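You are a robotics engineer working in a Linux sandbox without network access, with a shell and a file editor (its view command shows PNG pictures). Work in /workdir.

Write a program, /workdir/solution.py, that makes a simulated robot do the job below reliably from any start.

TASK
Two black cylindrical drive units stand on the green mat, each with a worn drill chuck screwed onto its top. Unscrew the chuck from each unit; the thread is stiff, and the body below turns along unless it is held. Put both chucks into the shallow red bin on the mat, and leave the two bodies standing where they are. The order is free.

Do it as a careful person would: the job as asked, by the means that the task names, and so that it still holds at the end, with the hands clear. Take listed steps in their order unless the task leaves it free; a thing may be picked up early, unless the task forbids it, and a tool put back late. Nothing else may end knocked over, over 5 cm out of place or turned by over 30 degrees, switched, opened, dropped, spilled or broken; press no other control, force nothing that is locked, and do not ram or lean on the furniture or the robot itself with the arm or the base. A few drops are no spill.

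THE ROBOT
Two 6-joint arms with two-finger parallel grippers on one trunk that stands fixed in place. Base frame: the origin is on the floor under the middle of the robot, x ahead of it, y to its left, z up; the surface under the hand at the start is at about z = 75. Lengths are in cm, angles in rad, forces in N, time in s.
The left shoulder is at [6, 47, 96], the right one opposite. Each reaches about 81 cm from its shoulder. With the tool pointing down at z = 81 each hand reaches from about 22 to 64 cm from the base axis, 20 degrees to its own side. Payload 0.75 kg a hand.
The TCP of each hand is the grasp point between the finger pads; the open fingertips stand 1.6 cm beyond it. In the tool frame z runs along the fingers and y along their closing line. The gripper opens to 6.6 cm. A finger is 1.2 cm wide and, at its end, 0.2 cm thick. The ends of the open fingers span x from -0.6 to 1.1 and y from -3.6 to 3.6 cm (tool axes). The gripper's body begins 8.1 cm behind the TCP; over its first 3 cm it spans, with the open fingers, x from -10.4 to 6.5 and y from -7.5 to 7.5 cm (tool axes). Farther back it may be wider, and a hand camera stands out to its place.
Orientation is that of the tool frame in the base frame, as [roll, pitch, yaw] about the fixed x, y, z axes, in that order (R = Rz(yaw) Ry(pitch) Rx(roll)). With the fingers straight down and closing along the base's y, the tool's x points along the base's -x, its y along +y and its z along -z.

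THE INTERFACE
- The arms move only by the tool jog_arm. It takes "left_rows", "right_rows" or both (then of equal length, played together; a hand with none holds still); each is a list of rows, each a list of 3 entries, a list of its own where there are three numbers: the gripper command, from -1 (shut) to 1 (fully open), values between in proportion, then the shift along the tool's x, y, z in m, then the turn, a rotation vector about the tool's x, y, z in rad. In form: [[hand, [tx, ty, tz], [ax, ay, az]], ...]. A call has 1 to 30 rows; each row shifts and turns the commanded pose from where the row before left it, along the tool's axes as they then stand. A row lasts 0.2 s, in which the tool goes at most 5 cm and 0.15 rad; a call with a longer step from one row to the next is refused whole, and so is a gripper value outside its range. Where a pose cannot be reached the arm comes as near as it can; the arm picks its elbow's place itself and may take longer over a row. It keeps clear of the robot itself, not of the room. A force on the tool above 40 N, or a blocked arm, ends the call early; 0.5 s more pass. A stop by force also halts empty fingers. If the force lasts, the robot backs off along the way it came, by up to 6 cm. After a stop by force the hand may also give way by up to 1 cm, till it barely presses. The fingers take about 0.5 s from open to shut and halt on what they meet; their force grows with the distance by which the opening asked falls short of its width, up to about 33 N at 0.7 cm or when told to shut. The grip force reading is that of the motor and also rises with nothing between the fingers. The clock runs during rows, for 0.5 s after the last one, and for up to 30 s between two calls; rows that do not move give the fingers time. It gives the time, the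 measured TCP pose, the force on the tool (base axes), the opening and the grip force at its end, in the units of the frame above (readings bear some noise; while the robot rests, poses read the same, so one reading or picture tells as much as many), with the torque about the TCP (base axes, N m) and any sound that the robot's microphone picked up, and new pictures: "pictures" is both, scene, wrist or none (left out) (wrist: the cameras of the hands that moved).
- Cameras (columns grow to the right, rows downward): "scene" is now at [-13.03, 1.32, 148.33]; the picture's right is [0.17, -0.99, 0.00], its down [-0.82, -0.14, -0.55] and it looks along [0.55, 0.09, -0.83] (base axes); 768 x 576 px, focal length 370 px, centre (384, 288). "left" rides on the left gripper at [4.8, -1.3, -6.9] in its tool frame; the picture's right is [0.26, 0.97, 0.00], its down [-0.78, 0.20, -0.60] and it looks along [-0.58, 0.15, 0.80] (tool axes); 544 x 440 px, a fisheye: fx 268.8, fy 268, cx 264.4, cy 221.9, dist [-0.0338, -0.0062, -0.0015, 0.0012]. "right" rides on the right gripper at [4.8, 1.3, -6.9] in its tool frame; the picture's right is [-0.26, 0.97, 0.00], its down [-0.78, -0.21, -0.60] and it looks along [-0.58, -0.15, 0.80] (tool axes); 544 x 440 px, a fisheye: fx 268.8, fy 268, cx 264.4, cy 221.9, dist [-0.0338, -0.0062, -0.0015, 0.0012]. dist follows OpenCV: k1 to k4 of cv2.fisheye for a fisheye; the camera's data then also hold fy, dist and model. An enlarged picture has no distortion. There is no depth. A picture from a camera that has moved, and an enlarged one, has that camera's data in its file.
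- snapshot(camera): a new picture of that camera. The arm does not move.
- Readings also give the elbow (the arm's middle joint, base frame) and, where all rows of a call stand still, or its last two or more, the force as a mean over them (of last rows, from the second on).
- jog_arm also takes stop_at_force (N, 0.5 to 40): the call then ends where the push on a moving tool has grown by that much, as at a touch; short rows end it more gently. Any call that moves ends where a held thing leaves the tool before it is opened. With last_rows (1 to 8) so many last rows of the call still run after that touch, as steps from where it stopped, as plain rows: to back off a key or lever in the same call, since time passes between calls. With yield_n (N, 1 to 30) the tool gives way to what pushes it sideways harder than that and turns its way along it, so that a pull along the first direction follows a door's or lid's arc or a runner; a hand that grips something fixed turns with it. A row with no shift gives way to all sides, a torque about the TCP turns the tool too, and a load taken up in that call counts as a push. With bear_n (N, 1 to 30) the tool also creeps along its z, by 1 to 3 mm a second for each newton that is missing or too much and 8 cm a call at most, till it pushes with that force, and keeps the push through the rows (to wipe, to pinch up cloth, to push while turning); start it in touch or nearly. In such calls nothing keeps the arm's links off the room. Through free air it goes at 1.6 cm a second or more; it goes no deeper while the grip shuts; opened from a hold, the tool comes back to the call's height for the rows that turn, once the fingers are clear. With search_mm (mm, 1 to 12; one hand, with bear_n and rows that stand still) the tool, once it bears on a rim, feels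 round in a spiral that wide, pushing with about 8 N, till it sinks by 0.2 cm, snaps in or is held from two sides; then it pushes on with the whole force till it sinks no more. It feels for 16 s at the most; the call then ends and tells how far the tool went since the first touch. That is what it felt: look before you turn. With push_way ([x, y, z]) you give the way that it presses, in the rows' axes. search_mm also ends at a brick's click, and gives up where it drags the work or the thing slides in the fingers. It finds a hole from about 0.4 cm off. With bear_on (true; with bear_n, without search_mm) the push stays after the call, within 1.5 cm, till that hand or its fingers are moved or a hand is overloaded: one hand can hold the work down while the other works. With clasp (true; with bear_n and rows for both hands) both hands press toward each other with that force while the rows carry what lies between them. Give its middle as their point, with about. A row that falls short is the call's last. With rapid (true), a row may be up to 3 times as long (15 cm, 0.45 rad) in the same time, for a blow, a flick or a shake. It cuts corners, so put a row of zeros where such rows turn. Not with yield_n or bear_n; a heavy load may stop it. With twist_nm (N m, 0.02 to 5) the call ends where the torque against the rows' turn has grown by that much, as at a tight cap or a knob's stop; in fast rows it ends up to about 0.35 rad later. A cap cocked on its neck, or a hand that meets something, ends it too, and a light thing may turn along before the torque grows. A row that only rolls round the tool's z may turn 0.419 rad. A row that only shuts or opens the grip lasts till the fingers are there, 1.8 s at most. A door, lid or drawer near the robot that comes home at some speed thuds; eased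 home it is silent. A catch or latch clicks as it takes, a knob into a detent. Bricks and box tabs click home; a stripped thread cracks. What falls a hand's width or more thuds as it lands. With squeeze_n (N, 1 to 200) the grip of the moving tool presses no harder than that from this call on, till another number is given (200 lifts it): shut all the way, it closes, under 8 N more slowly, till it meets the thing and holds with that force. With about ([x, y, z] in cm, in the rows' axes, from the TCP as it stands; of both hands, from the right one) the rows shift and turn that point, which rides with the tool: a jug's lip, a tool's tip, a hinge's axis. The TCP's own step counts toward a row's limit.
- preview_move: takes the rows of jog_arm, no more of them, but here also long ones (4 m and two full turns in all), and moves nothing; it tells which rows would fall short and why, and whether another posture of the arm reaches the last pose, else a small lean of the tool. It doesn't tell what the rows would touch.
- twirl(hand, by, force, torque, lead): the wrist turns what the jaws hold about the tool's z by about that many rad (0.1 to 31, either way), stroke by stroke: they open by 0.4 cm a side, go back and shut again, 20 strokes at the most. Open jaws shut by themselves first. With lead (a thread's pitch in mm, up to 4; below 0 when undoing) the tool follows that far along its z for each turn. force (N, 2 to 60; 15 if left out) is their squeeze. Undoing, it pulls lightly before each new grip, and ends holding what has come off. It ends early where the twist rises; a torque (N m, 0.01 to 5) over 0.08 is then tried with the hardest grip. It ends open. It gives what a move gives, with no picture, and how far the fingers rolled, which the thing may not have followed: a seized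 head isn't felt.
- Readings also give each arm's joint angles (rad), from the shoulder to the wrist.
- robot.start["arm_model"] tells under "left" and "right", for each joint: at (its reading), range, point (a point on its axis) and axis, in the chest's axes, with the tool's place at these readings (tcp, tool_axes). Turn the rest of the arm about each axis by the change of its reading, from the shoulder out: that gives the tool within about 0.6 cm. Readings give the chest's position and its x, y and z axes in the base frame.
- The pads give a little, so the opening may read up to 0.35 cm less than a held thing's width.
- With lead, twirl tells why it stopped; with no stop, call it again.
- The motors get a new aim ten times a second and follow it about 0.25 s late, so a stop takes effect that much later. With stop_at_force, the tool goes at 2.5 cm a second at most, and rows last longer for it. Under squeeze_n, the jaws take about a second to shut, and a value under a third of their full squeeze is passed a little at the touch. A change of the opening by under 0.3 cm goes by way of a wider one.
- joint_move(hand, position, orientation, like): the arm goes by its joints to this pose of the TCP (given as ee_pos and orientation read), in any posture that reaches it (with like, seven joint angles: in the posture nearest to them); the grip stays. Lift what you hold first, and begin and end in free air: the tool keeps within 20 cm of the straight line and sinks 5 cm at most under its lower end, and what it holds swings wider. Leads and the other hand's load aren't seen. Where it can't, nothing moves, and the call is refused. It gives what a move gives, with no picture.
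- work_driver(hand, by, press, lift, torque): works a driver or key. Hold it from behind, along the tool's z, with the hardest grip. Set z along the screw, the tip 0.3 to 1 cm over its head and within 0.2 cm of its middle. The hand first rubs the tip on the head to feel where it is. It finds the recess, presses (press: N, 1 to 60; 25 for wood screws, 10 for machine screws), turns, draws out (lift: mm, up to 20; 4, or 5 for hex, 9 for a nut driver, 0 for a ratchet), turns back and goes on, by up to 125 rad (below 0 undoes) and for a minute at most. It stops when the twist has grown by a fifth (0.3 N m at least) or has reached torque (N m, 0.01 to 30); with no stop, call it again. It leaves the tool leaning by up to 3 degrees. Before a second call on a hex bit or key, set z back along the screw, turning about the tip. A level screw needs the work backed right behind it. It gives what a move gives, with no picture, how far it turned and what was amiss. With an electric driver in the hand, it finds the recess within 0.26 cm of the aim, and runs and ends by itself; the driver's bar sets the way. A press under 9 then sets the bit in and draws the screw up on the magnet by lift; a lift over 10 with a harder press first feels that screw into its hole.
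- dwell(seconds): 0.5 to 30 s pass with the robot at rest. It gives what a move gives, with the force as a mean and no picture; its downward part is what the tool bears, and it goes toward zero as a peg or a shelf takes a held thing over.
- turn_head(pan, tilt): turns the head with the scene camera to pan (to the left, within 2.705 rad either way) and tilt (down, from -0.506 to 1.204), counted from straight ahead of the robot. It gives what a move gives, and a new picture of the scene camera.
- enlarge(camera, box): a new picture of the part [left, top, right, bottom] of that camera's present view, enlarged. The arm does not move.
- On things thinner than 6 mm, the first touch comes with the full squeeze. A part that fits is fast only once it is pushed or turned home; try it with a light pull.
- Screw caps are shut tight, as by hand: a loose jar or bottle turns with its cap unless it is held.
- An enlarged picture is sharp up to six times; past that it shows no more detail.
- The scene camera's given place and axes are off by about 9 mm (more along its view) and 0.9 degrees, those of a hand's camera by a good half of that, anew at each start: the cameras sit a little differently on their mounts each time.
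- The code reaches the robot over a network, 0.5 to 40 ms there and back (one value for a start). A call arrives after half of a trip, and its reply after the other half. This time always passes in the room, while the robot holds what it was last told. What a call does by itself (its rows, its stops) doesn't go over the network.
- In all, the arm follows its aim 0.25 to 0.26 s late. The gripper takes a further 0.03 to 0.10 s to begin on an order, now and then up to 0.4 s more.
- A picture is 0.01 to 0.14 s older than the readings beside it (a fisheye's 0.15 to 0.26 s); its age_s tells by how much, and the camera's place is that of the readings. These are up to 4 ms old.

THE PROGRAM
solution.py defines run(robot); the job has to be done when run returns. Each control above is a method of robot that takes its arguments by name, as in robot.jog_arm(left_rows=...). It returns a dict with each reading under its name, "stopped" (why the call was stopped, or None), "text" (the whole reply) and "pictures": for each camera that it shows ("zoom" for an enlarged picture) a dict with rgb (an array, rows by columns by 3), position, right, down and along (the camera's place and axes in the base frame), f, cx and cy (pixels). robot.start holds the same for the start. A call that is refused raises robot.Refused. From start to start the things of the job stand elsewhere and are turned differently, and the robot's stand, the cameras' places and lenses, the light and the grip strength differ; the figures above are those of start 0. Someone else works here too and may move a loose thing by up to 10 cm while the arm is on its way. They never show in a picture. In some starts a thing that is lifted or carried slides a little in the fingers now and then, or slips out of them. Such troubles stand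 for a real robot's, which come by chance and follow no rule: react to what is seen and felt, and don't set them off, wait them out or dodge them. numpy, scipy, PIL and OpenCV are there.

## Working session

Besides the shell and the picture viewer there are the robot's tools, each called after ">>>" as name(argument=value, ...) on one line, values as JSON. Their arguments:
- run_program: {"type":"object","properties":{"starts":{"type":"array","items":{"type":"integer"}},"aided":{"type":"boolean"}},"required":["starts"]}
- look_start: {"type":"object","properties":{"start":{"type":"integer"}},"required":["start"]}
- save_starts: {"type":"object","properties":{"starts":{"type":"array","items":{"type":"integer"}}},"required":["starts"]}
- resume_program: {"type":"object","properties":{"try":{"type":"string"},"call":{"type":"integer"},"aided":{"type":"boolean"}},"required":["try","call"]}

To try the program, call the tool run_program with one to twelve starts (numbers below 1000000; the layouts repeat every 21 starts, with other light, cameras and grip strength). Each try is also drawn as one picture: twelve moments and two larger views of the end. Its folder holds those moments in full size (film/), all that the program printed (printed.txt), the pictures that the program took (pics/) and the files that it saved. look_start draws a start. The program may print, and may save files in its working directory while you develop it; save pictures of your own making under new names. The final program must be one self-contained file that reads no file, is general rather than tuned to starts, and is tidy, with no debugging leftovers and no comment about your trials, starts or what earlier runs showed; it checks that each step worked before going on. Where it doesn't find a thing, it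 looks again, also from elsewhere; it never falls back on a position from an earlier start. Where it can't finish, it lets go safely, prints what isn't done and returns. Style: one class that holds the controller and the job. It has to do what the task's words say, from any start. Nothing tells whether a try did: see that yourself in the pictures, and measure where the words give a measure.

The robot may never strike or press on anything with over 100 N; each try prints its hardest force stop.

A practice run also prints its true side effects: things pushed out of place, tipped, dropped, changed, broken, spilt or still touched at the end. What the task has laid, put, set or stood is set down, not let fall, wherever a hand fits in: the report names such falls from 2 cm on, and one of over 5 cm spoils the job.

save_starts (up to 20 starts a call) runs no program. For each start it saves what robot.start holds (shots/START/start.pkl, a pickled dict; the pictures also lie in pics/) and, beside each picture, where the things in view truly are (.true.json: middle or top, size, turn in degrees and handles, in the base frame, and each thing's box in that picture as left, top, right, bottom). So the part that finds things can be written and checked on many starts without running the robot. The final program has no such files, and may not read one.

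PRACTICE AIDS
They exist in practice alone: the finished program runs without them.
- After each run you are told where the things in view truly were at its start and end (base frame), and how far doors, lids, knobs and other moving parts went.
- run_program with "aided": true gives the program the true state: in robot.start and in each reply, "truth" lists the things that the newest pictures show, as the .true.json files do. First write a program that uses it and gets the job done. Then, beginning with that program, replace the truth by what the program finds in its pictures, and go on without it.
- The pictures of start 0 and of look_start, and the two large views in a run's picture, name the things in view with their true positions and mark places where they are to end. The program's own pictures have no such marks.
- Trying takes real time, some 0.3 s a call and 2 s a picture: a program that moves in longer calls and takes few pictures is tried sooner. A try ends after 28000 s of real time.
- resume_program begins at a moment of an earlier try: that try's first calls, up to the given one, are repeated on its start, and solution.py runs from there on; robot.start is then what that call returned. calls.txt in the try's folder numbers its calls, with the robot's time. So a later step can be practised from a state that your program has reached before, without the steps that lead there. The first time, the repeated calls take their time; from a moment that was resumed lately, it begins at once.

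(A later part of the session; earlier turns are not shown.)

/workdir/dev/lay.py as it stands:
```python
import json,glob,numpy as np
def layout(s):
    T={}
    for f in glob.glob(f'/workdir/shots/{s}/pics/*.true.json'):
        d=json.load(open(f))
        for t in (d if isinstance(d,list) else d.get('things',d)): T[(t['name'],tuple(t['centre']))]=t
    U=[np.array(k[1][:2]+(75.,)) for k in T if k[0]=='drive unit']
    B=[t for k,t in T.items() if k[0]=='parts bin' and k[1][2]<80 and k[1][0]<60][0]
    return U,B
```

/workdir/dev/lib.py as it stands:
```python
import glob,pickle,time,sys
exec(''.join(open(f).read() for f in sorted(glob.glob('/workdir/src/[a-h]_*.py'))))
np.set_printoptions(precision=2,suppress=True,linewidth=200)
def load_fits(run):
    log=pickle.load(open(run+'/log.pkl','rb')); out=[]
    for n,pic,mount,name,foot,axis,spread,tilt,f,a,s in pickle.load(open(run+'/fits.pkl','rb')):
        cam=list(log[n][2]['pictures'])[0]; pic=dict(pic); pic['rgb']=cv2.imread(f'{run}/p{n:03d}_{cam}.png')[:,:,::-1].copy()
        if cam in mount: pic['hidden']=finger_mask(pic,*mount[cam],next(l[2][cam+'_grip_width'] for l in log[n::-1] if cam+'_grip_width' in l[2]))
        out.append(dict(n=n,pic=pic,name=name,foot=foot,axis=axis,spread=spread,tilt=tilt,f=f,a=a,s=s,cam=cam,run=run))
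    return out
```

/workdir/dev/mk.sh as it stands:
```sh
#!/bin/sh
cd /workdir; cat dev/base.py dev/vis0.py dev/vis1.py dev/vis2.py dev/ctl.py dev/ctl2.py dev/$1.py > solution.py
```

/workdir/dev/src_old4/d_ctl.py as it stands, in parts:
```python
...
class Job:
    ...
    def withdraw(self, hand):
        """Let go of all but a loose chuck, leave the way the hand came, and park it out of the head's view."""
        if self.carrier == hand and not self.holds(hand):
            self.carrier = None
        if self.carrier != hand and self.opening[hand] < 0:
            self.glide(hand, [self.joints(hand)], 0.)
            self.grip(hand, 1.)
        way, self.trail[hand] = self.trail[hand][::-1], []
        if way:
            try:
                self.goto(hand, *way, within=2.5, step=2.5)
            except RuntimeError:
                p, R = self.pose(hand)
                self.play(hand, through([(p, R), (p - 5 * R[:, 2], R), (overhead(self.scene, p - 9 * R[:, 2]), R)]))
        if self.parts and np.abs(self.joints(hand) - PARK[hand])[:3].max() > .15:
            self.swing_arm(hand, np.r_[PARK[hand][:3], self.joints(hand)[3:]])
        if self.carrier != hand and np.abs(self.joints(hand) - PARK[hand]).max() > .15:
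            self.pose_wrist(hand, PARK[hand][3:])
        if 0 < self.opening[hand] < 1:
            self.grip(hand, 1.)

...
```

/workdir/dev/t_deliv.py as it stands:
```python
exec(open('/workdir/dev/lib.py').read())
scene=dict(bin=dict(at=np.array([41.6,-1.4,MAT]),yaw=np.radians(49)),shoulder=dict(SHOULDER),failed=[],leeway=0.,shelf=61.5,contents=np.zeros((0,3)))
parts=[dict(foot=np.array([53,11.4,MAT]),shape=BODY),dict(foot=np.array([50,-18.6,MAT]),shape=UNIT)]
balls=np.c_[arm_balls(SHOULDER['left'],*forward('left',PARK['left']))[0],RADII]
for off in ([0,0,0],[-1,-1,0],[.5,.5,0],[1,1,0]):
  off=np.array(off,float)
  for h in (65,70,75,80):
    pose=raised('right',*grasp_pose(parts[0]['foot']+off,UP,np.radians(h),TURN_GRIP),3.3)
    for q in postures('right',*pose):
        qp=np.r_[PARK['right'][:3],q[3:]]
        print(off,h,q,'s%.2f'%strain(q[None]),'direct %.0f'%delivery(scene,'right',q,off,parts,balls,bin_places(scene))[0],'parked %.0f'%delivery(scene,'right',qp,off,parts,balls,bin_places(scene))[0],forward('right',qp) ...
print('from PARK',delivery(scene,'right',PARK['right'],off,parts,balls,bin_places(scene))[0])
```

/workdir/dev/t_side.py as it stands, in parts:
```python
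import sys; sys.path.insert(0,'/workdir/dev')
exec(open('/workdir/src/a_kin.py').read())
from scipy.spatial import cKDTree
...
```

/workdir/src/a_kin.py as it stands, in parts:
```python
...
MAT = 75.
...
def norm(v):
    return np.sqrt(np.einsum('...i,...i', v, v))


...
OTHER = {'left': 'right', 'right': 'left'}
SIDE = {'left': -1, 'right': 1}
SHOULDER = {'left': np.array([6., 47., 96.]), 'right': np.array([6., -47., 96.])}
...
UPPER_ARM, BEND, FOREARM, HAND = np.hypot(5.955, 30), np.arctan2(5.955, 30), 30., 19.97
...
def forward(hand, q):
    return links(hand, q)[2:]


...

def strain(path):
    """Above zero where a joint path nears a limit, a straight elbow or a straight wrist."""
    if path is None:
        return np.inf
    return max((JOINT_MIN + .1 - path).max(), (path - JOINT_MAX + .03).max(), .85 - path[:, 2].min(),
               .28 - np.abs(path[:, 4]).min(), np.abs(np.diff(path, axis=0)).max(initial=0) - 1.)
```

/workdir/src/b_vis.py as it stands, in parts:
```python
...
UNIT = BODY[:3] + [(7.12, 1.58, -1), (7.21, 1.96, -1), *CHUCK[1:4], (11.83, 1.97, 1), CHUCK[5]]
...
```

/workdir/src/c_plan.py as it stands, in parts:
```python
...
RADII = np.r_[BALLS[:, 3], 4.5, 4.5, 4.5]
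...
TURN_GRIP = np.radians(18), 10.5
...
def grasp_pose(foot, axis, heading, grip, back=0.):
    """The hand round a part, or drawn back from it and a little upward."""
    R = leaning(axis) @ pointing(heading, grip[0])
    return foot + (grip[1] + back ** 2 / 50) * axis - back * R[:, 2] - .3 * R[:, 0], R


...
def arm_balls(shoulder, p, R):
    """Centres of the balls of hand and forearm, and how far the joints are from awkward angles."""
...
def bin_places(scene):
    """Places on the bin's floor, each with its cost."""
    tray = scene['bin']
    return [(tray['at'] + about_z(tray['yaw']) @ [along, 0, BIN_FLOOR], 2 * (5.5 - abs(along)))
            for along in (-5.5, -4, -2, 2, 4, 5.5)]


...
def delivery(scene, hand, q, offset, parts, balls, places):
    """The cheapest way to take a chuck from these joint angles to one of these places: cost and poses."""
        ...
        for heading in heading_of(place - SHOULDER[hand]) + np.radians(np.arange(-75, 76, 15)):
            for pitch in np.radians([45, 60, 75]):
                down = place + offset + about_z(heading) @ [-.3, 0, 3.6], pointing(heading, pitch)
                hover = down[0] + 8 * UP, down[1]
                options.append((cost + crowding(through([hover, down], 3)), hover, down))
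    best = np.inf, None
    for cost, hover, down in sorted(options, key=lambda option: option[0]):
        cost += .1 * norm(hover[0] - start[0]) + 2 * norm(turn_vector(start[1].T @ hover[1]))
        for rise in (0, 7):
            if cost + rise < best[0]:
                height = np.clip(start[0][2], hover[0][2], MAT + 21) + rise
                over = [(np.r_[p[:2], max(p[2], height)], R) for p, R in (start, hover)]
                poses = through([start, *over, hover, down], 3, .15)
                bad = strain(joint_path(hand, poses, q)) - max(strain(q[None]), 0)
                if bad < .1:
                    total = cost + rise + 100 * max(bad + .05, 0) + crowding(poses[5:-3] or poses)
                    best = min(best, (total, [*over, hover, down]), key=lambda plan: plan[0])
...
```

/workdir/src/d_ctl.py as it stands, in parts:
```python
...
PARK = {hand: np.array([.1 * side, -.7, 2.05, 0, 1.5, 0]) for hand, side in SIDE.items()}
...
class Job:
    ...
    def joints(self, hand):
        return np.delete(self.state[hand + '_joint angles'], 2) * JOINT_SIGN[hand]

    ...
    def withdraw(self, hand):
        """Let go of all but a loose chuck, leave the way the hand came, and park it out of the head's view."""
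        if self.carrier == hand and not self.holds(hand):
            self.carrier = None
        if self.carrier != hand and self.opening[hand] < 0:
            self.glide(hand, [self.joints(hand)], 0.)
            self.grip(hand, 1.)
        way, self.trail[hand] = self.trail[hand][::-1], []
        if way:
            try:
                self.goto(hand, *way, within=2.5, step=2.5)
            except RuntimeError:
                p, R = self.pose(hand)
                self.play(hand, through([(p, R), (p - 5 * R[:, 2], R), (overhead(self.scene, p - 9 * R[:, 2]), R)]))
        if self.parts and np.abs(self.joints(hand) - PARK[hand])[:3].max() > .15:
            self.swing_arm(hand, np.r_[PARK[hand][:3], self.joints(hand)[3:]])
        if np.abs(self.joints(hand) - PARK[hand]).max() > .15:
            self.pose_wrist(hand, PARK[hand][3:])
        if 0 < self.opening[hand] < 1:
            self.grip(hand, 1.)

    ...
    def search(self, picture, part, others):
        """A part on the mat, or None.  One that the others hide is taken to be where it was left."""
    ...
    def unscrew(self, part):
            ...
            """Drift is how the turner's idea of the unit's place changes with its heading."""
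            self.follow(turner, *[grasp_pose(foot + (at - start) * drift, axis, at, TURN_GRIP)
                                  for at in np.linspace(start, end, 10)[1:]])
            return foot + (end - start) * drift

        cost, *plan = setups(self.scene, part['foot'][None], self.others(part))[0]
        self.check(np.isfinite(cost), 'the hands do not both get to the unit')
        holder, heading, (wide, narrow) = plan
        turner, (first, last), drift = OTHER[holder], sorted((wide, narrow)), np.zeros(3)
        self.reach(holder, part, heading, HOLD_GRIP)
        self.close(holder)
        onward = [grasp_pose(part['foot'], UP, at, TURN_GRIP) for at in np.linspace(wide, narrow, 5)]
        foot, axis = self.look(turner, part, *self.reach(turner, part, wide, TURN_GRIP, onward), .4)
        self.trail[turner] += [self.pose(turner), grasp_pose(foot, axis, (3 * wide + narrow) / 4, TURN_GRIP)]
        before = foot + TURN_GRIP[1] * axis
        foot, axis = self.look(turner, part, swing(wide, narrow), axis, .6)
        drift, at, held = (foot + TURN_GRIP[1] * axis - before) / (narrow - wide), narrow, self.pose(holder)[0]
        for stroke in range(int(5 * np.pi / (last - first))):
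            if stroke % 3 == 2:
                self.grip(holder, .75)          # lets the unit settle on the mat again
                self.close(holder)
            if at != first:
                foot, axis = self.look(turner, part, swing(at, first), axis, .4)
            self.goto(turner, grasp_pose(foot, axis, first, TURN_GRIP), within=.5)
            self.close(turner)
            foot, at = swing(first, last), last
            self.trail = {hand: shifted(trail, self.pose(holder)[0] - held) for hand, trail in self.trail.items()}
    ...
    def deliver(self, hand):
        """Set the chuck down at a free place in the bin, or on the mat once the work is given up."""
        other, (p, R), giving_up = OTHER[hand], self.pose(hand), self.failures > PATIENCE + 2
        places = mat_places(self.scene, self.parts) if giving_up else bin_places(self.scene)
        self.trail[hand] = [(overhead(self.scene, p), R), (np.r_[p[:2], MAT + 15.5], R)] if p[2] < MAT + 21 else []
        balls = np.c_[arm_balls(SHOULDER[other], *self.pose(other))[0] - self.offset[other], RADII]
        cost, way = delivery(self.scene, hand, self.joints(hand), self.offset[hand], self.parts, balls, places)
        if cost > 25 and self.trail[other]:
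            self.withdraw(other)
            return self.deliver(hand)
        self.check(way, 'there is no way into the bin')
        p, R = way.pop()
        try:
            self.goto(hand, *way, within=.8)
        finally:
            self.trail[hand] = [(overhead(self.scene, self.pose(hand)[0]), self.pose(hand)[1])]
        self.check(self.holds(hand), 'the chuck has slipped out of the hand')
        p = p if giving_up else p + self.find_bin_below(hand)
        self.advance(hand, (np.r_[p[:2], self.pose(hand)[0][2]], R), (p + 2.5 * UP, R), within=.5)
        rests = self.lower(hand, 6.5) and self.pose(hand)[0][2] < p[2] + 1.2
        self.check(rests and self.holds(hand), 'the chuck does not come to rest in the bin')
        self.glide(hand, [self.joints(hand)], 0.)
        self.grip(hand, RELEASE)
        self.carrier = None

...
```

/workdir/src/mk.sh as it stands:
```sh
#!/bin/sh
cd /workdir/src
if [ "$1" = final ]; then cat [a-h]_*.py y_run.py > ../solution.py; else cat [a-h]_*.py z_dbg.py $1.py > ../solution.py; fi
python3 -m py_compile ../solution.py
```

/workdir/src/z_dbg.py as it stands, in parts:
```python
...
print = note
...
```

```bash
cd /workdir && python3 - <<'E'
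s=open('src/d_ctl.py').read()
a="""        if np.abs(self.joints(hand) - PARK[hand]).max() > .15:
"""
b="""        if self.carrier != hand and np.abs(self.joints(hand) - PARK[hand]).max() > .15:
"""
assert s.count(a)==1; open('src/d_ctl.py','w').write(s.replace(a,b))
E
grep -E "SURVEY|SLIDE|REACH|UNSCREW|PULL|DELIVER|FETCH|TROUBLE|offset" runs/039_start115/log.txt | cut -c1-150 | uniq | head -22; grep -B22 -A10 "TROUBLE 110" runs/039_start115/log.txt | cut -c1-200
cat > dev/t_deliv3.py <<'E'
exec(open('/workdir/dev/lib.py').read()); sys.path.insert(0,'/workdir/dev')
from lay import layout
SH={2:67,3:68,4:70,5:66,6:59,7:57,8:66,9:60,10:64,11:70,12:70,13:68,14:66}
for s in range(int(sys.argv[1]),21,2):
    U,B=layout(s); at=np.r_[B['centre'][:2],MAT]; out=[]
    scene=dict(bin=dict(at=at,yaw=np.radians(B['yaw'])),shoulder=dict(SHOULDER),failed=[],leeway=0.,shelf=SH.get(s,max(57,max(u[0] for u in U)-2))-2.5,contents=np.zeros((0,3)))
    parts=[dict(foot=u,shape=UNIT) for u in U]
    for h in SIDE:
        far=norm((at-SHOULDER[h])[:2])
        if far>71: continue
        o=OTHER[h]; balls=np.c_[arm_balls(SHOULDER[o],*forward(o,PARK[o]))[0],RADII]; out.append('| %s far %.0f:'%(h[0],far))
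        for w in ([1.5,.5,-1.6],[-1.7,-.5,1.5],[2.4,.35,-2.5],[-.8,-.35,.7],[-1,.7,1.3],[0,.3,0],[-2.6,-.9,2.2],[0,.1,0]):
            q=np.r_[PARK[h][:3],np.array(w)*[SIDE[h],1,SIDE[h]]]
            out.append('%.0f'%delivery(scene,h,q,np.zeros(3),parts,balls,bin_places(scene))[0])
    print(s,*out,flush=True)
E
export OMP_NUM_THREADS=1; python3 dev/t_deliv3.py 0 > /tmp/a.txt & python3 dev/t_deliv3.py 1 > /tmp/b.txt; wait; sort -n /tmp/a.txt /tmp/b.txt
```

```text
SURVEY 6 bin [39.97 -3.22] 49 contents 0 0 ('U', array([ 48.51, -20.39]), array([ 48.51, -20.39])) ('U', array([61.23,  4.65]), array([61.23,  4.65]))
SLIDE 6 [61.23  4.65] [50.5  9. ]
REACH 6 left heading -70 pitch 24
  offset [ 1.66  1.11 -0.96] [ 1.66  1.11 -0.96]
SURVEY 32 bin [39.96 -3.25] 229 contents 0 0 ('U', array([ 48.51, -20.39]), array([ 48.51, -20.39])) ('U', array([51.09,  8.97]), array([61.23,  4.65]
UNSCREW 32
REACH 32 left heading -95 pitch 24
  offset [ 1.21  1.12 -0.96] [ 1.21  1.12 -0.96]
REACH 43 right heading 80 pitch 18
  offset [0.67 2.38 0.27] [0.67 2.38 0.27]
  PULL False -0.01 0.03
  PULL False -0.02 -0.01
  PULL False -0.01 0.00
  PULL False -0.02 0.00
  PULL False -0.01 0.01
TROUBLE 110 a pose is out of reach
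SURVEY 125 bin [39.96 -3.22] 49 contents 0 0 ('U', array([ 48.5 , -20.39]), array([ 48.51, -20.39])) ('U', array([51.47,  9.46]), array([61.23,  4.65]
SLIDE 125 [51.47  9.46] [61.  6.]
REACH 125 left heading -60 pitch 24
  offset [-0.33  0.91 -0.97] [-0.33  0.91 -0.97]
SURVEY 149 bin [39.93 -3.21] 49 contents 0 0 ('U', array([ 48.51, -20.39]), array([ 48.51, -20.39])) ('U', array([59.85,  5.07]), array([61.23,  4.65]
SLIDE 149 [ 48.51 -20.39] [ 50.5 -10.5]
  PULL False -0.02 0.00
  glide 92 r t159 p [53.7 10.7 86.3] miss [ 0.17 -0.06  0.2 ] qmiss [ -2   1  -2 -15  -4  15] tau [-0.1  0.1 -0.1] q [ 1.09  0.92  1.18 -0.36 -1.02] w 6.57
   fit 93 U foot [53.49 11.46 75.38] moved [-0.01  0.12  0.02] tilt [-0.3 -3.4] score 0.41
  glide 94 r t161 p [53.2 10.8 85.8] miss [-0.29 -0.04 -0.34] qmiss [  3  -3  16 -23  -4  21] tau [-0.  -1.4 -0.2] q [ 1.09  0.93  1.14 -0.37 -0.97] w 6.57
  closed right 3.95
  glide 96 r t165 p [52.7 11.5 85.8] miss [ 0.11  0.03 -0.57] qmiss [  0  17 -12  22   1 -14] tau [ 0.4 -2.8 -0.6] q [ 1.23  0.68 -1.53 -0.63  1.35] w 3.96
   truth 96 d [53.6, 11.3, 78.7] -149/2 k [53.4, 11.5, 85.6] 60/2 p [41.6, -1.4, 77.2] 49/0 d [50.0, -18.6, 78.6] 83/0 k [50.0, -18.6, 85.5] 83/0
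  glide 97 r t167 p [52.7 11.6 85.8] miss [-0.06 -0.08 -1.35] qmiss [  2  16   5  18   9 -22] tau [-1.5 -4.8 -1.5] q [ 1.22  0.68 -1.55 -0.62  1.37] w 3.96
  glide 98 r t168 p [52.6 11.5 85.7] miss [-0.06 -0.02 -0.04] qmiss [ 0 -2  1 -1 -4  4] tau [1.5 1.5 0.4] q [ 1.22  0.68 -1.53 -0.63  1.35] w 3.96
  PULL False -0.01 0.01
  closed left 4.19
  glide 102 r t175 p [53.6 11.  87. ] miss [0.14 0.1  0.85] qmiss [ -1  -9  -3 -18  -3  18] tau [-0.1  1.1  0.1] q [ 1.09  0.92  1.14 -0.37 -0.97] w 6.56
   fit 103 U foot [53.59 11.73 75.48] moved [0.12 0.29 0.11] tilt [-0.2 -3.3] score 0.43
  glide 104 r t177 p [53.4 11.5 86.7] miss [-0.18  0.3   0.48] qmiss [  4  -4  -1 -21   0  21] tau [ 0.6 -1.5  0.2] q [ 1.1   0.89  1.2  -0.36 -1.03] w 6.56
  glide 105 r t178 p [54.2 10.4 85.2] miss [ 0.62 -0.77 -1.08] qmiss [-12  10   0  34   2 -33] tau [-0.1  1.2 -0.6] q [ 1.12  0.89  1.25 -0.35 -1.08] w 6.56
  glide 106 r t179 p [53.5 11.4 86.7] miss [-0.17  0.26  0.48] qmiss [  4  -4   2 -37  -5  37] tau [ 0.4 -2.4  0.5] q [ 1.1   0.89  1.18 -0.36 -1.01] w 6.56
  glide 107 r t181 p [54.1 10.7 86. ] miss [ 0.49 -0.43 -0.21] qmiss [-10   0   2   3   7  -5] tau [0.5 0.8 0.6] q [ 1.11  0.89  1.22 -0.35 -1.05] w 6.56
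  closed right 3.78
   >> 109 jog_arm stopped in row 12 (right hand): the force on the tool passed its limit at 40 N (the readings are from after the stop); the commanded pose is now the measured one
  glide 109 r t185 p [52.7 11.7 86. ] miss [ 0.05 -0.08 -0.43] qmiss [-2 11 -6  8 -6  9] tau [-1.  -0.3  0.9] q [ 1.24  0.65 -1.58 -0.64  1.42] w 3.78
   truth 109 d [53.5, 11.2, 78.7] -149/1 k [53.4, 11.1, 85.7] 99/1 p [41.6, -1.4, 77.2] 49/0 d [50.0, -18.6, 78.6] 83/0 k [50.0, -18.6, 85.5] 83/0
  glide 110 r t187 p [52.6 11.7 86. ] miss [-0.2  -0.12 -1.41] qmiss [  0  16  10  25   1 -30] tau [ 1.  -6.6 -1. ] q [ 1.23  0.65 -1.6  -0.64  1.44] w 3.77
TROUBLE 110 a pose is out of reach
   truth 111 d [53.5, 11.2, 78.7] -150/1 k [53.3, 11.1, 85.7] 99/1 p [41.6, -1.4, 77.2] 49/0 d [50.0, -18.6, 78.6] 83/0 k [50.0, -18.6, 85.5] 83/0
A step failed: a pose is out of reach
  glide 112 r t188 p [52.6 11.7 86. ] miss [-0.05 -0.01 -0.12] qmiss [ 0  0  1 -7  0 10] tau [-0.7  1.8  1.1] q [ 1.23  0.65 -1.6  -0.64  1.44] w 3.77
  glide 114 r t194 p [49.  -4.4 95.4] miss [0.27 0.02 0.65] qmiss [ -1  -4 -15  -5  -4  15] tau [-0.   0.8 -0.1] q [ 0.62  1.12 -2.67 -1.    2.24] w 6.59
  glide 115 r t199 p [ 33.  -37.2 117.7] miss [-0.42 -0.58  0.64] qmiss [-49 -24   6  49 -16 -44] tau [ 0.   1.1 -0.2] q [-0.72  2.06 -2.62 -1.01  2.19] w 6.59
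  glide 117 l t205 p [52.4 10.1 78.4] miss [0.03 0.01 0.04] qmiss [0 0 0 0 0 0] tau [-1.4 -0.   0.4] q [ 1.01  1.28 -1.4   1.04  2.22] w 4.19
  glide 119 l t210 p [51.3 24.4 95.4] miss [-0.17  0.14  0.39] qmiss [ -1 -25  24   8 -22  -4] tau [-0.2 -0.6  0.3] q [ 0.45  1.41 -0.64  1.22  1.63] w 6.61
  glide 120 l t215 p [ 28.2  33.9 116.4] miss [-1.04  0.54  0.24] qmiss [ 46 -49  29 -36  21  42] tau [-0.1  1.5 -0.3] q [-0.75  2.08 -0.68  1.24  1.67] w 6.61
   fit 124 U foot [ 49.24 -20.64  74.16] moved [ 0.74 -0.24 -0.84] tilt [0.  0.1] score 0.42
   fit 125 U foot [52.35  9.58 74.05] moved [ 1.26  0.61 -0.95] tilt [0.  0.1] score 0.40
0 | l far 51: 9 9 10 11 8 11 7 13 | r far 65: 21 21 27 27 14 16 23 18
1 | l far 52: 9 9 13 13 11 12 8 15 | r far 58: 11 11 14 18 13 14 10 17
2 | l far 49: 8 9 10 10 9 12 7 14 | r far 70: 30 31 37 37 38 36 28 21
3 | l far 56: 10 11 12 12 8 11 9 14 | r far 61: 12 15 17 21 14 15 14 17
4 | l far 40: 8 10 10 11 7 10 8 13
5 | r far 41: 8 10 9 12 7 10 8 13
6 | l far 61: 13 13 15 14 15 15 11 18 | r far 52: 10 13 12 14 9 11 11 14
7 | l far 62: 14 14 36 34 14 15 12 18 | r far 55: 11 12 14 14 10 12 11 14
8 | l far 47: 8 9 10 10 10 11 7 14 | r far 66: 25 25 32 32 23 24 23 22
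9 | l far 46: 8 9 10 10 8 11 7 13 | r far 69: 24 34 49 48 25 23 32 19
10 | l far 60: 14 14 20 20 13 15 12 17 | r far 58: 12 16 18 18 11 12 15 15
11 | l far 57: 10 10 12 12 10 12 9 14 | r far 58: 10 13 12 15 10 12 11 15
12 | l far 49: 8 10 10 12 9 11 8 14 | r far 66: 28 36 43 42 24 22 34 20
13 | l far 70: 25 45 58 56 28 26 36 18 | r far 45: 8 9 10 11 8 10 8 13
14 | l far 58: 9 9 14 14 12 13 8 16 | r far 56: 10 10 14 13 12 14 10 15
15 | l far 66: 14 14 31 31 17 18 12 20 | r far 48: 8 8 10 13 10 12 6 14
16 | l far 52: 8 12 13 14 9 11 10 14 | r far 67: 43 43 56 51 31 32 37 28
17 | l far 39: 8 8 10 9 8 10 6 13
18 | l far 57: 12 12 14 14 10 12 11 14 | r far 56: 12 14 17 18 11 12 14 15
19 | l far 70: 32 33 44 44 40 39 29 25 | r far 44: 8 8 10 10 10 11 7 14
20 | l far 46: 8 8 10 10 7 11 6 13
```

```bash
cd /workdir && python3 - <<'E'
import glob,re,numpy as np
allq=[];stops=[];ends=[]
for f in sorted(glob.glob('runs/02[4-9]_*/log.txt')+glob.glob('runs/03*_*/log.txt')):
    L=open(f).read().split('\n'); mode=''; qs=[]
    for i,l in enumerate(L):
        if l.startswith(('UNSCREW','SLIDE','DELIVER','SURVEY','FETCH')):
            if mode=='UNSCREW' and len(qs)>30: ends.append(min(qs))
            mode=l.split()[0]; qs=[]
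        m=re.search(r' q \[(.*?)\]',l)
        if m and 'glide' in l and mode=='UNSCREW':
            q2=float(m.group(1).split()[1]); allq.append(q2); qs.append(q2)
            if 'passed its limit' in L[i-1]: stops.append(q2)
b=[0,.65,.7,.75,.8,.85,.9,1,1.2,3]
print(b); print(np.histogram(allq,b)[0]); print(np.histogram(stops,b)[0]); print(np.histogram(ends,b)[0])
E
```

```text
[0, 0.65, 0.7, 0.75, 0.8, 0.85, 0.9, 1, 1.2, 3]
[   0   15    8   10   48  167  697 2233 3970]
[0 3 0 0 1 1 4 5 0]
[ 0  1  1  1  3 12 22 32 10]
```

```bash
cd /workdir && python3 - <<'E'
def edit(path, pairs):
    s=open(path).read()
    for a,b in pairs:
        assert s.count(a)==1, (path, a, s.count(a))
        s=s.replace(a,b)
    open(path,'w').write(s)
edit('src/a_kin.py', [
("""def strain(path):
""",'''def stretched(hand, p, R):
    return norm(p - HAND * R[:, 2] - SHOULDER[hand]) > .95 * (UPPER_ARM + FOREARM)


def strain(path):
''')])
edit('src/d_ctl.py', [
("""        turner, (first, last), drift = OTHER[holder], sorted((wide, narrow)), np.zeros(3)
""","""        turner, drift = OTHER[holder], np.zeros(3)
"""),
("""        for stroke in range(int(5 * np.pi / (last - first))):
""","""        while abs(wide - at) > .45 and stretched(turner, *grasp_pose(foot + (wide - at) * drift, axis, wide, TURN_GRIP)):
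            wide -= .05 * SIDE[turner]
        first, last = sorted((wide, narrow))
        for stroke in range(int(5 * np.pi / (last - first))):
"""),
])
E
awk '{ if (length($0) > 120) print FILENAME":"FNR": "length($0) }' src/[a-h]_*.py; src/mk.sh x8
```

```text
src/d_ctl.py:394: 121
```

>>> run_program(starts=[115,136], aided=true)

```text
start 115: the program ran to its end; ended at 900 s after 517 calls; force stops 4, the hardest at 40 N; side effects: none; picture: runs/040_start115/film.png
truly, at the start (base frame, cm): drive unit middle [63.4, 6.4, 78.6], turned -146.0 degrees; keyless chuck middle [63.4, 6.4, 85.5], turned -146.0 degrees; parts bin middle [41.6, -1.4, 77.2], turned 49.0 degrees; drive unit middle [50.0, -18.6, 78.6], turned 83.0 degrees; keyless chuck middle [50.0, -18.6, 85.5], turned 83.0 degrees
truly, at the end (base frame, cm): drive unit middle [62.9, 7.3, 78.6], turned -146.0 degrees; keyless chuck middle [40.4, -4.7, 78.4], turned 16.0 degrees; parts bin middle [41.6, -1.4, 77.2], turned 49.0 degrees; drive unit middle [51.1, -18.6, 78.6], turned 84.0 degrees; keyless chuck middle [40.1, 3.9, 78.4], turned -144.0 degrees
TROUBLE 187 the right hand does not get to its pose
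TROUBLE 202 forced failure
TROUBLE 462 forced failure
Both chucks are in the bin, and the bodies are in their places.
end 518 t897 cpu69

start 136: the program ran to its end; ended at 825 s after 469 calls; force stops 0; side effects: none; picture: runs/040_start136/film.png
truly, at the start (base frame, cm): drive unit middle [63.4, 6.4, 78.6], turned -146.0 degrees; keyless chuck middle [63.4, 6.4, 85.5], turned -146.0 degrees; parts bin middle [41.6, -1.4, 77.2], turned 49.0 degrees; drive unit middle [50.0, -18.6, 78.6], turned 83.0 degrees; keyless chuck middle [50.0, -18.6, 85.5], turned 83.0 degrees
truly, at the end (base frame, cm): drive unit middle [63.9, 6.2, 78.6], turned -145.0 degrees; keyless chuck middle [38.7, -1.0, 77.4], turned 41.0 degrees; parts bin middle [41.6, -1.4, 77.2], turned 49.0 degrees; drive unit middle [50.3, -18.2, 78.6], turned 88.0 degrees; keyless chuck middle [45.5, 3.2, 77.4], turned -93.0 degrees
TROUBLE 149 forced failure
TROUBLE 376 forced failure
TROUBLE 437 the right hand has lost sight of its part
Both chucks are in the bin, and the bodies are in their places.
end 469 t823 cpu76
```

```bash
cd /workdir; grep -B18 -A26 "TROUBLE 187" runs/040_start115/log.txt | grep -v " fit " | cut -c1-205
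```

```text
  glide 178 r t294 p [53.6 11.  86.4] miss [-0.07  0.19  0.09] qmiss [  0   0  -3 -12   6  12] tau [-0.1  0.8 -0. ] q [ 1.1   0.91  1.14 -0.36 -0.98] w 6.56
  closed right 3.81
  glide 180 r t298 p [52.4 11.6 86.5] miss [-0.39  0.21  0.23] qmiss [  3  -6   4 -12  -6  -5] tau [ 0.3 -0.8  0.8] q [ 1.14  0.82 -1.42 -0.53  1.23] w 3.81
   truth 180 d [53.4, 11.0, 78.6] -145/0 k [53.1, 11.0, 85.7] -31/5 p [41.6, -1.4, 77.2] 49/0 d [50.0, -18.6, 78.6] 83/0 k [50.0, -18.6, 85.5] 83/0
  glide 181 r t300 p [52.4 11.8 87.8] miss [-0.13  0.15 -0.11] qmiss [ 4  2 -1  7  4  2] tau [-0.8 -3.2 -0.8] q [ 1.12  0.81 -1.45 -0.52  1.28] w 3.81
  glide 182 r t302 p [52.2 11.8 87.9] miss [-0.36  0.11 -0.97] qmiss [ 3 13  2  3 -9 -3] tau [ 0.3 -2.5 -0.5] q [ 1.12  0.81 -1.49 -0.53  1.32] w 3.81
  glide 183 r t304 p [52.9 11.6 89.4] miss [ 0.29 -0.19 -0.44] qmiss [-3  6  1  2  8 -5] tau [-0.  -2.6 -0.9] q [ 1.1   0.81 -1.52 -0.51  1.35] w 3.81
  PULL True 1.28 1.42 2.86
DELIVER 183
   >> 184 jog_arm stopped in row 4 (right hand): the force on the tool passed its limit at 40 N (the readings are from after the stop); the commanded pose is now the measured one
  glide 184 r t305 p [50.9 10.3 87. ] miss [ 6.9   7.17 -0.53] qmiss [  -91   270  -192  1166   300 -1146] tau [-0.4  3.1 -1.1] q [ 1.01  0.95 -1.76 -0.46  1.59] w 3.8
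   >> 185 jog_arm stopped in row 5 (right hand): the force on the tool passed its limit at 40 N (the readings are from after the stop); the commanded pose is now the measured one
  glide 185 r t306 p [50.9  9.9 87.3] miss [ 6.91  6.85 -0.14] qmiss [  -94   253  -164  1210   302 -1192] tau [-0.   2.4 -1. ] q [ 1.    0.98 -1.72 -0.46  1.54] w 3.79
   >> 186 jog_arm stopped in row 6 (right hand): the force on the tool passed its limit at 40 N (the readings are from after the stop); the commanded pose is now the measured one
  glide 186 r t308 p [51.   9.6 88. ] miss [7.06 6.48 0.5 ] qmiss [  -99   233  -157  1153   302 -1145] tau [ 0.1  3.4 -1. ] q [ 0.98  0.98 -1.78 -0.46  1.59] w 3.79
   >> 187 jog_arm stopped in row 6 (right hand): the force on the tool passed its limit at 40 N (the readings are from after the stop); the commanded pose is now the measured one
  glide 187 r t310 p [51.2  9.9 88. ] miss [7.24 6.79 0.5 ] qmiss [  -96   246  -181  1139   307 -1120] tau [-0.5  3.  -1.1] q [ 0.99  0.96 -1.79 -0.46  1.61] w 3.76
TROUBLE 187 the right hand does not get to its pose
   truth 188 d [53.4, 11.1, 78.6] -145/0 k [51.7, 8.8, 87.3] -35/31 p [41.6, -1.4, 77.2] 49/0 d [50.0, -18.6, 78.6] 83/0 k [50.0, -18.6, 85.5] 83/0
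A step failed: the right hand does not get to its pose
  glide 189 r t312 p [48.4 10.  96.9] miss [-0.29  0.07  0.87] qmiss [  0 -15  11  41  -6 -42] tau [ 0.1 -1.1 -0.3] q [ 0.78  1.07 -1.95 -0.46  1.8 ] w 3.75
  glide 190 r t317 p [ 36.7 -36.6 130.5] miss [-0.99 -1.11  0.44] qmiss [-55 -40  25  70 -31 -45] tau [0.6 0.7 0.1] q [-0.74  2.08 -1.88 -0.49  1.76] w 3.71
  glide 191 l t319 p [52.4  9.7 78.3] miss [-0.   -0.03  0.07] qmiss [0 0 0 0 0 0] tau [-0.6  0.6  0.6] q [ 1.02  1.25 -1.37  1.05  2.18] w 4.14
  glide 193 l t323 p [50.7 23.4 95.3] miss [-0.19 -0.34  0.05] qmiss [ -7   6 -13   1  17   2] tau [ 0.1 -0.3  0.5] q [ 0.47  1.39 -0.65  1.25  1.61] w 6.6
  glide 194 l t328 p [ 28.4  33.2 116.5] miss [-0.24 -0.01  0.58] qmiss [ -1 -17  -3  -2  -9   2] tau [-0.2  0.9  0.2] q [-0.72  2.05 -0.65  1.24  1.62] w 6.6
   truth 199 d [53.4, 11.1, 78.6] -145/0 p [41.6, -1.4, 77.2] 49/0 d [50.0, -18.6, 78.6] 83/0 k [50.0, -18.6, 85.5] 83/0
SURVEY 199 bin [39.94 -3.22] 49 contents 0 0 ('B', array([51.3 ,  9.27]), array([61.22,  4.66])) ('U', array([ 48.5 , -20.38]), array([ 48.49, -20.38]))
DELIVER 199
  glide 201 r t342 p [43.1  5.4 87.2] miss [-0.93  2.34 -0.29] qmiss [ 59  28 -41 -95  43  72] tau [ 0.5 -1.8 -1.6] q [ 0.82  1.02 -2.86 -0.84  2.44] w 3.67
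  glide 202 r t343 p [44.4  2.5 87. ] miss [ 0.37 -0.51 -0.48] qmiss [-11   3   8   3   3  -3] tau [ 0.5 -1.7  1.2] q [ 0.79  1.06 -2.77 -0.88  2.36] w 3.67
TROUBLE 202 forced failure
   truth 203 d [53.4, 11.1, 78.6] -145/0 k [45.0, 1.2, 87.0] -22/5 p [41.6, -1.4, 77.2] 49/0 d [50.0, -18.6, 78.6] 83/0 k [50.0, -18.6, 85.5] 83/0
A step failed: forced failure
  glide 204 r t346 p [44.6  2.4 96.2] miss [ 0.19 -0.11  0.24] qmiss [ -1  -1  -6 -10  -4  15] tau [-0.5 -1.6  1.4] q [ 0.72  0.88 -2.83 -1.12  2.48] w 3.67
  glide 205 r t351 p [ 31.6 -39.4 114.7] miss [-0.48 -0.52  0.16] qmiss [-53 -31  23  56  -1 -57] tau [ 0.3  0.9 -0.4] q [-0.73  2.07 -2.77 -1.12  2.42] w 3.62
   truth 209 d [53.4, 11.1, 78.6] -145/0 p [41.6, -1.4, 77.2] 49/0 d [50.0, -18.6, 78.6] 83/0 k [50.0, -18.6, 85.5] 83/0
SURVEY 209 bin [39.93 -3.2 ] 229 contents 0 0 ('B', array([51.3 ,  9.25]), array([61.22,  4.66])) ('U', array([ 48.48, -20.37]), array([ 48.49, -20.38]))
DELIVER 209
```

```bash
cd /workdir && python3 - <<'E'
def edit(path, pairs):
    s=open(path).read()
    for a,b in pairs:
        assert s.count(a)==1, (path, a, s.count(a))
        s=s.replace(a,b)
    open(path,'w').write(s)
edit('src/c_plan.py', [("for rise in (0, 7):","for rise in (2, 7):")])
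edit('src/d_ctl.py', [
("""        while abs(wide - at) > .45 and stretched(turner, *grasp_pose(foot + (wide - at) * drift, axis, wide, TURN_GRIP)):
""","""        while (abs(wide - narrow) > .45
               and stretched(turner, *grasp_pose(foot + (wide - narrow) * drift, axis, wide, TURN_GRIP))):
"""),
("if cost > 25 and self.trail[other]:","if cost > 27 and self.trail[other]:"),
])
E
OMP_NUM_THREADS=1 python3 dev/t_deliv.py | grep -c inf; awk '{ if (length($0) > 120) print FILENAME":"FNR": "length($0) }' src/[a-h]_*.py; src/mk.sh final; md5sum solution.py; rm -rf dev/src_old8; cp -r src dev/src_old8; cp solution.py dev/final_041.py
```

```text
0
21c55d435cd6b281ec8bc8a60a3d93e5  solution.py
```

>>> run_program(starts=[210,211,212,213,214,215,216,217,218,219,220,221])

```text
start 210: the program ran to its end; ended at 789 s after 452 calls; force stops 0; side effects: none; picture: runs/041_start210/film.png
truly, at the start (base frame, cm): drive unit middle [59.9, 4.7, 78.6], turned -162.0 degrees; keyless chuck middle [59.9, 4.7, 85.5], turned -162.0 degrees; parts bin middle [39.7, 8.3, 77.3], turned -131.0 degrees; drive unit middle [59.8, -4.4, 78.6], turned -159.0 degrees; keyless chuck middle [59.8, -4.4, 85.5], turned -159.0 degrees
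truly, at the end (base frame, cm): drive unit middle [60.9, 5.3, 78.6], turned -158.0 degrees; keyless chuck middle [36.5, 4.8, 77.5], turned 110.0 degrees; parts bin middle [39.7, 8.2, 77.3], turned -131.0 degrees; drive unit middle [59.3, -3.9, 78.6], turned -163.0 degrees; keyless chuck middle [44.1, 12.1, 77.4], turned -59.0 degrees
A step failed: the right hand has lost sight of its part
A step failed: the right hand has lost sight of its part
Both chucks are in the bin, and the bodies are in their places.

start 211: the program ran to its end; ended at 802 s after 453 calls; force stops 0; side effects: none; picture: runs/041_start211/film.png
truly, at the start (base frame, cm): drive unit middle [52.1, -17.0, 78.6], turned -87.0 degrees; keyless chuck middle [52.1, -17.0, 85.5], turned -87.0 degrees; parts bin middle [34.1, 3.5, 77.2], turned 86.0 degrees; drive unit middle [61.3, -5.5, 78.6], turned 35.0 degrees; keyless chuck middle [61.3, -5.5, 85.5], turned 35.0 degrees
truly, at the end (base frame, cm): drive unit middle [52.6, -16.6, 78.6], turned -83.0 degrees; keyless chuck middle [35.4, -2.2, 77.4], turned 53.0 degrees; parts bin middle [34.1, 3.6, 77.2], turned 86.0 degrees; drive unit middle [62.1, -5.6, 78.6], turned 36.0 degrees; keyless chuck middle [33.3, 9.4, 77.3], turned -173.0 degrees
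A step failed: the part is out of the right hand's reach
Both chucks are in the bin, and the bodies are in their places.

start 212: the program ran to its end; ended at 714 s after 403 calls; force stops 0; side effects: none; picture: runs/041_start212/film.png
truly, at the start (base frame, cm): drive unit middle [54.6, 14.6, 78.6], turned -55.0 degrees; keyless chuck middle [54.6, 14.6, 85.5], turned -55.0 degrees; parts bin middle [40.9, 13.3, 77.2], turned -95.0 degrees; drive unit middle [55.9, -5.5, 78.6], turned -91.0 degrees; keyless chuck middle [55.9, -5.5, 85.5], turned -91.0 degrees
truly, at the end (base frame, cm): drive unit middle [55.5, 15.5, 78.6], turned -59.0 degrees; keyless chuck middle [41.9, 8.3, 77.4], turned 75.0 degrees; parts bin middle [40.9, 13.3, 77.2], turned -95.0 degrees; drive unit middle [57.1, -6.0, 78.6], turned -89.0 degrees; keyless chuck middle [41.2, 18.0, 77.4], turned 131.0 degrees
Both chucks are in the bin, and the bodies are in their places.

start 213: the program ran to its end; ended at 1143 s after 670 calls; force stops 4, the hardest at 40 N; side effects: none; picture: runs/041_start213/film.png
truly, at the start (base frame, cm): drive unit middle [55.5, 18.0, 78.6], turned -153.0 degrees; keyless chuck middle [55.5, 18.0, 85.5], turned -153.0 degrees; parts bin middle [40.8, 3.3, 77.3], turned -111.0 degrees; drive unit middle [55.5, 5.0, 78.6], turned 105.0 degrees; keyless chuck middle [55.5, 5.0, 85.5], turned 105.0 degrees
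truly, at the end (base frame, cm): drive unit middle [55.9, 18.1, 78.6], turned -151.0 degrees; keyless chuck middle [40.1, 0.0, 77.4], turned -26.0 degrees; parts bin middle [40.8, 3.3, 77.3], turned -111.0 degrees; drive unit middle [56.1, 5.3, 78.6], turned 106.0 degrees; keyless chuck middle [45.4, 6.1, 77.4], turned -105.0 degrees
A step failed: the left hand has lost sight of its part
A step failed: a pose is out of reach
Both chucks are in the bin, and the bodies are in their places.

start 214: the program ran to its end; ended at 709 s after 388 calls; force stops 0; side effects: none; picture: runs/041_start214/film.png
truly, at the start (base frame, cm): drive unit middle [65.6, 28.7, 78.6], turned 129.0 degrees; keyless chuck middle [65.6, 28.7, 85.5], turned 129.0 degrees; parts bin middle [40.4, 26.4, 77.3], turned -25.0 degrees; drive unit middle [49.4, 5.8, 78.6], turned 38.0 degrees; keyless chuck middle [49.4, 5.8, 85.5], turned 38.0 degrees
truly, at the end (base frame, cm): drive unit middle [66.3, 28.3, 78.6], turned 127.0 degrees; keyless chuck middle [36.4, 27.3, 77.5], turned -56.0 degrees; parts bin middle [40.3, 26.5, 77.3], turned -25.0 degrees; drive unit middle [49.6, 6.5, 78.6], turned 39.0 degrees; keyless chuck middle [44.8, 24.5, 77.4], turned -163.0 degrees
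Both chucks are in the bin, and the bodies are in their places.

start 215: the program ran to its end; ended at 655 s after 373 calls; force stops 0; side effects: none; picture: runs/041_start215/film.png
truly, at the start (base frame, cm): drive unit middle [50.8, 1.0, 78.6], turned 44.0 degrees; keyless chuck middle [50.8, 1.0, 85.5], turned 44.0 degrees; parts bin middle [40.1, -23.6, 77.3], turned -53.0 degrees; drive unit middle [69.4, -23.4, 78.6], turned -26.0 degrees; keyless chuck middle [69.4, -23.4, 85.5], turned -26.0 degrees
truly, at the end (base frame, cm): drive unit middle [58.9, -2.0, 78.6], turned 49.0 degrees; keyless chuck middle [36.5, -19.0, 77.5], turned -154.0 degrees; parts bin middle [40.2, -23.6, 77.3], turned -53.0 degrees; drive unit middle [69.9, -23.4, 78.6], turned -23.0 degrees; keyless chuck middle [41.9, -26.9, 77.4], turned -166.0 degrees
Both chucks are in the bin, and the bodies are in their places.

start 216: the program ran to its end; ended at 684 s after 404 calls; force stops 0; side effects: none; picture: runs/041_start216/film.png
truly, at the start (base frame, cm): drive unit middle [58.7, 1.0, 78.6], turned 12.0 degrees; keyless chuck middle [58.7, 1.0, 85.5], turned 12.0 degrees; parts bin middle [36.8, -5.5, 77.2], turned 180.0 degrees; drive unit middle [52.0, 9.8, 78.6], turned 155.0 degrees; keyless chuck middle [52.0, 9.8, 85.5], turned 155.0 degrees
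truly, at the end (base frame, cm): drive unit middle [58.8, 0.4, 78.6], turned 11.0 degrees; keyless chuck middle [38.1, -6.0, 77.3], turned -25.0 degrees; parts bin middle [36.8, -5.5, 77.2], turned -180.0 degrees; drive unit middle [52.3, 9.6, 78.6], turned 154.0 degrees; keyless chuck middle [31.0, -4.7, 77.4], turned -138.0 degrees
Both chucks are in the bin, and the bodies are in their places.

start 217: the program ran to its end; ended at 693 s after 428 calls; force stops 0; side effects: none; picture: runs/041_start217/film.png
truly, at the start (base frame, cm): drive unit middle [41.0, 17.3, 78.6], turned 152.0 degrees; keyless chuck middle [41.0, 17.3, 85.5], turned 152.0 degrees; parts bin middle [40.8, -4.8, 77.2], turned -143.0 degrees; drive unit middle [57.8, -1.1, 78.6], turned -40.0 degrees; keyless chuck middle [57.8, -1.1, 85.5], turned -40.0 degrees
truly, at the end (base frame, cm): drive unit middle [41.4, 16.4, 78.6], turned 151.0 degrees; keyless chuck middle [35.6, -8.4, 77.3], turned 175.0 degrees; parts bin middle [40.8, -4.8, 77.2], turned -143.0 degrees; drive unit middle [58.0, -0.9, 78.6], turned -40.0 degrees; keyless chuck middle [44.1, 0.9, 77.3], turned 8.0 degrees
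Both chucks are in the bin, and the bodies are in their places.

start 218: the program ran to its end; ended at 882 s after 509 calls; force stops 0; side effects: none; picture: runs/041_start218/film.png
truly, at the start (base frame, cm): drive unit middle [65.9, 19.5, 78.6], turned 93.0 degrees; keyless chuck middle [65.9, 19.5, 85.5], turned 93.0 degrees; parts bin middle [37.1, 11.7, 77.3], turned 107.0 degrees; drive unit middle [53.7, 12.0, 78.6], turned -74.0 degrees; keyless chuck middle [53.7, 12.0, 85.5], turned -74.0 degrees
truly, at the end (base frame, cm): drive unit middle [66.3, 19.0, 78.6], turned 93.0 degrees; keyless chuck middle [36.3, 15.3, 77.5], turned -164.0 degrees; parts bin middle [37.1, 11.7, 77.3], turned 107.0 degrees; drive unit middle [53.3, 11.7, 78.6], turned -72.0 degrees; keyless chuck middle [41.3, 6.0, 77.4], turned -20.0 degrees
A step failed: a pose is out of reach
Both chucks are in the bin, and the bodies are in their places.

start 219: the program ran to its end; ended at 876 s after 491 calls; force stops 0; side effects: none; picture: runs/041_start219/film.png
truly, at the start (base frame, cm): drive unit middle [60.2, 25.1, 78.6], turned -83.0 degrees; keyless chuck middle [60.2, 25.1, 85.5], turned -83.0 degrees; parts bin middle [38.6, 13.9, 77.2], turned -105.0 degrees; drive unit middle [56.7, 8.0, 78.6], turned -2.0 degrees; keyless chuck middle [56.7, 8.0, 85.5], turned -2.0 degrees
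truly, at the end (base frame, cm): drive unit middle [61.0, 26.3, 78.6], turned -80.0 degrees; keyless chuck middle [40.2, 19.4, 77.4], turned 126.0 degrees; parts bin middle [38.6, 13.8, 77.2], turned -105.0 degrees; drive unit middle [57.1, 8.2, 78.6], turned -1.0 degrees; keyless chuck middle [37.8, 7.6, 77.4], turned -42.0 degrees
A step failed: the part is out of the left hand's reach
A step failed: the left hand has lost sight of its part
Both chucks are in the bin, and the bodies are in their places.

start 220: the program ran to its end; ended at 971 s after 576 calls; force stops 0; side effects: none; picture: runs/041_start220/film.png
truly, at the start (base frame, cm): drive unit middle [63.4, 6.4, 78.6], turned -146.0 degrees; keyless chuck middle [63.4, 6.4, 85.5], turned -146.0 degrees; parts bin middle [41.6, -1.4, 77.2], turned 49.0 degrees; drive unit middle [50.0, -18.6, 78.6], turned 83.0 degrees; keyless chuck middle [50.0, -18.6, 85.5], turned 83.0 degrees
truly, at the end (base frame, cm): drive unit middle [63.5, 6.3, 78.6], turned -147.0 degrees; keyless chuck middle [39.1, -4.6, 77.4], turned -19.0 degrees; parts bin middle [41.6, -1.4, 77.2], turned 49.0 degrees; drive unit middle [49.7, -18.1, 78.6], turned 80.0 degrees; keyless chuck middle [45.4, 2.5, 77.4], turned -100.0 degrees
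Both chucks are in the bin, and the bodies are in their places.

start 221: the program ran to its end; ended at 857 s after 504 calls; force stops 0; side effects: none; picture: runs/041_start221/film.png
truly, at the start (base frame, cm): drive unit middle [65.4, 10.8, 78.6], turned 56.0 degrees; keyless chuck middle [65.4, 10.8, 85.5], turned 56.0 degrees; parts bin middle [38.9, 0.3, 77.3], turned 0.0 degrees; drive unit middle [61.0, -8.8, 78.6], turned 131.0 degrees; keyless chuck middle [61.0, -8.8, 85.5], turned 131.0 degrees
truly, at the end (base frame, cm): drive unit middle [66.0, 10.5, 78.6], turned 63.0 degrees; keyless chuck middle [34.4, -1.0, 77.4], turned -134.0 degrees; parts bin middle [39.0, 0.3, 77.3], turned 0.0 degrees; drive unit middle [61.4, -8.8, 78.6], turned 130.0 degrees; keyless chuck middle [45.4, 0.0, 77.4], turned -91.0 degrees
Both chucks are in the bin, and the bodies are in their places.
```

```bash
cd /workdir; python3 - <<'E'
import glob,cv2,numpy as np,os
fs=sorted(glob.glob('runs/041_start215/pics/*.png')); ims=[]
names=[os.path.basename(f)[:-4] for f in fs]; print(' '.join(names[:40]))
for i,f in enumerate(fs):
    if 'scene' in f and i>2:
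        im=cv2.resize(cv2.imread(fs[i+1]),(400,300)); im=(255*(im/255.)**.7).astype(np.uint8); cv2.putText(im,names[i+1],(5,20),0,.6,(0,255,0),2); ims.append(im)
for f in [f for f in fs[3:] if 'left' in f or 'right' in f][:12-len(ims)]:
    im=cv2.resize(cv2.imread(f),(400,300)); cv2.putText(im,os.path.basename(f),(5,20),0,.6,(0,255,0),2); ims.append(im)
cv2.imwrite('pics/g215.png',np.vstack([np.hstack(ims[k:k+4]) for k in (0,4,8)]))
E
head -30 runs/041_start215/calls.txt | awk '{printf "%s %s %s; ", $1,$2,substr($4,1,5)}'
```

```text
000_left 000_right 000_scene 003_scene 004_zoom 005_zoom 006_zoom 011_left 013_left 016_left 027_right 030_right 033_right 037_right 039_right 049_right 062_right 072_right 082_right 094_right 104_right 113_right 125_right 136_right 145_right 155_right 175_scene 176_zoom 177_zoom 178_zoom 181_right 185_right 188_right 212_scene 213_zoom 214_zoom 215_zoom 218_left 220_left 223_left
1 1.6 joint; 2 3.6 joint; 3 4.7 turn_; 4 4.8 enlar; 5 6.6 enlar; 6 8.4 enlar; 7 13.4 joint; 8 19.0 jog_a; 9 19.0 snaps; 10 22.6 jog_a; 11 22.6 snaps; 12 24.6 jog_a; 13 24.7 snaps; 14 27.2 jog_a; 15 28.6 jog_a; 16 29.9 jog_a; 17 31.2 jog_a; 18 32.7 jog_a; 19 36.7 joint; 20 42.1 jog_a; 21 42.1 snaps; 22 45.7 jog_a; 23 47.1 jog_a; 24 47.1 snaps; 25 49.1 jog_a; 26 49.1 snaps; 27 51.5 jog_a; 28 52.9 jog_a; 29 52.9 snaps; 30 56.2 jog_a; 
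```

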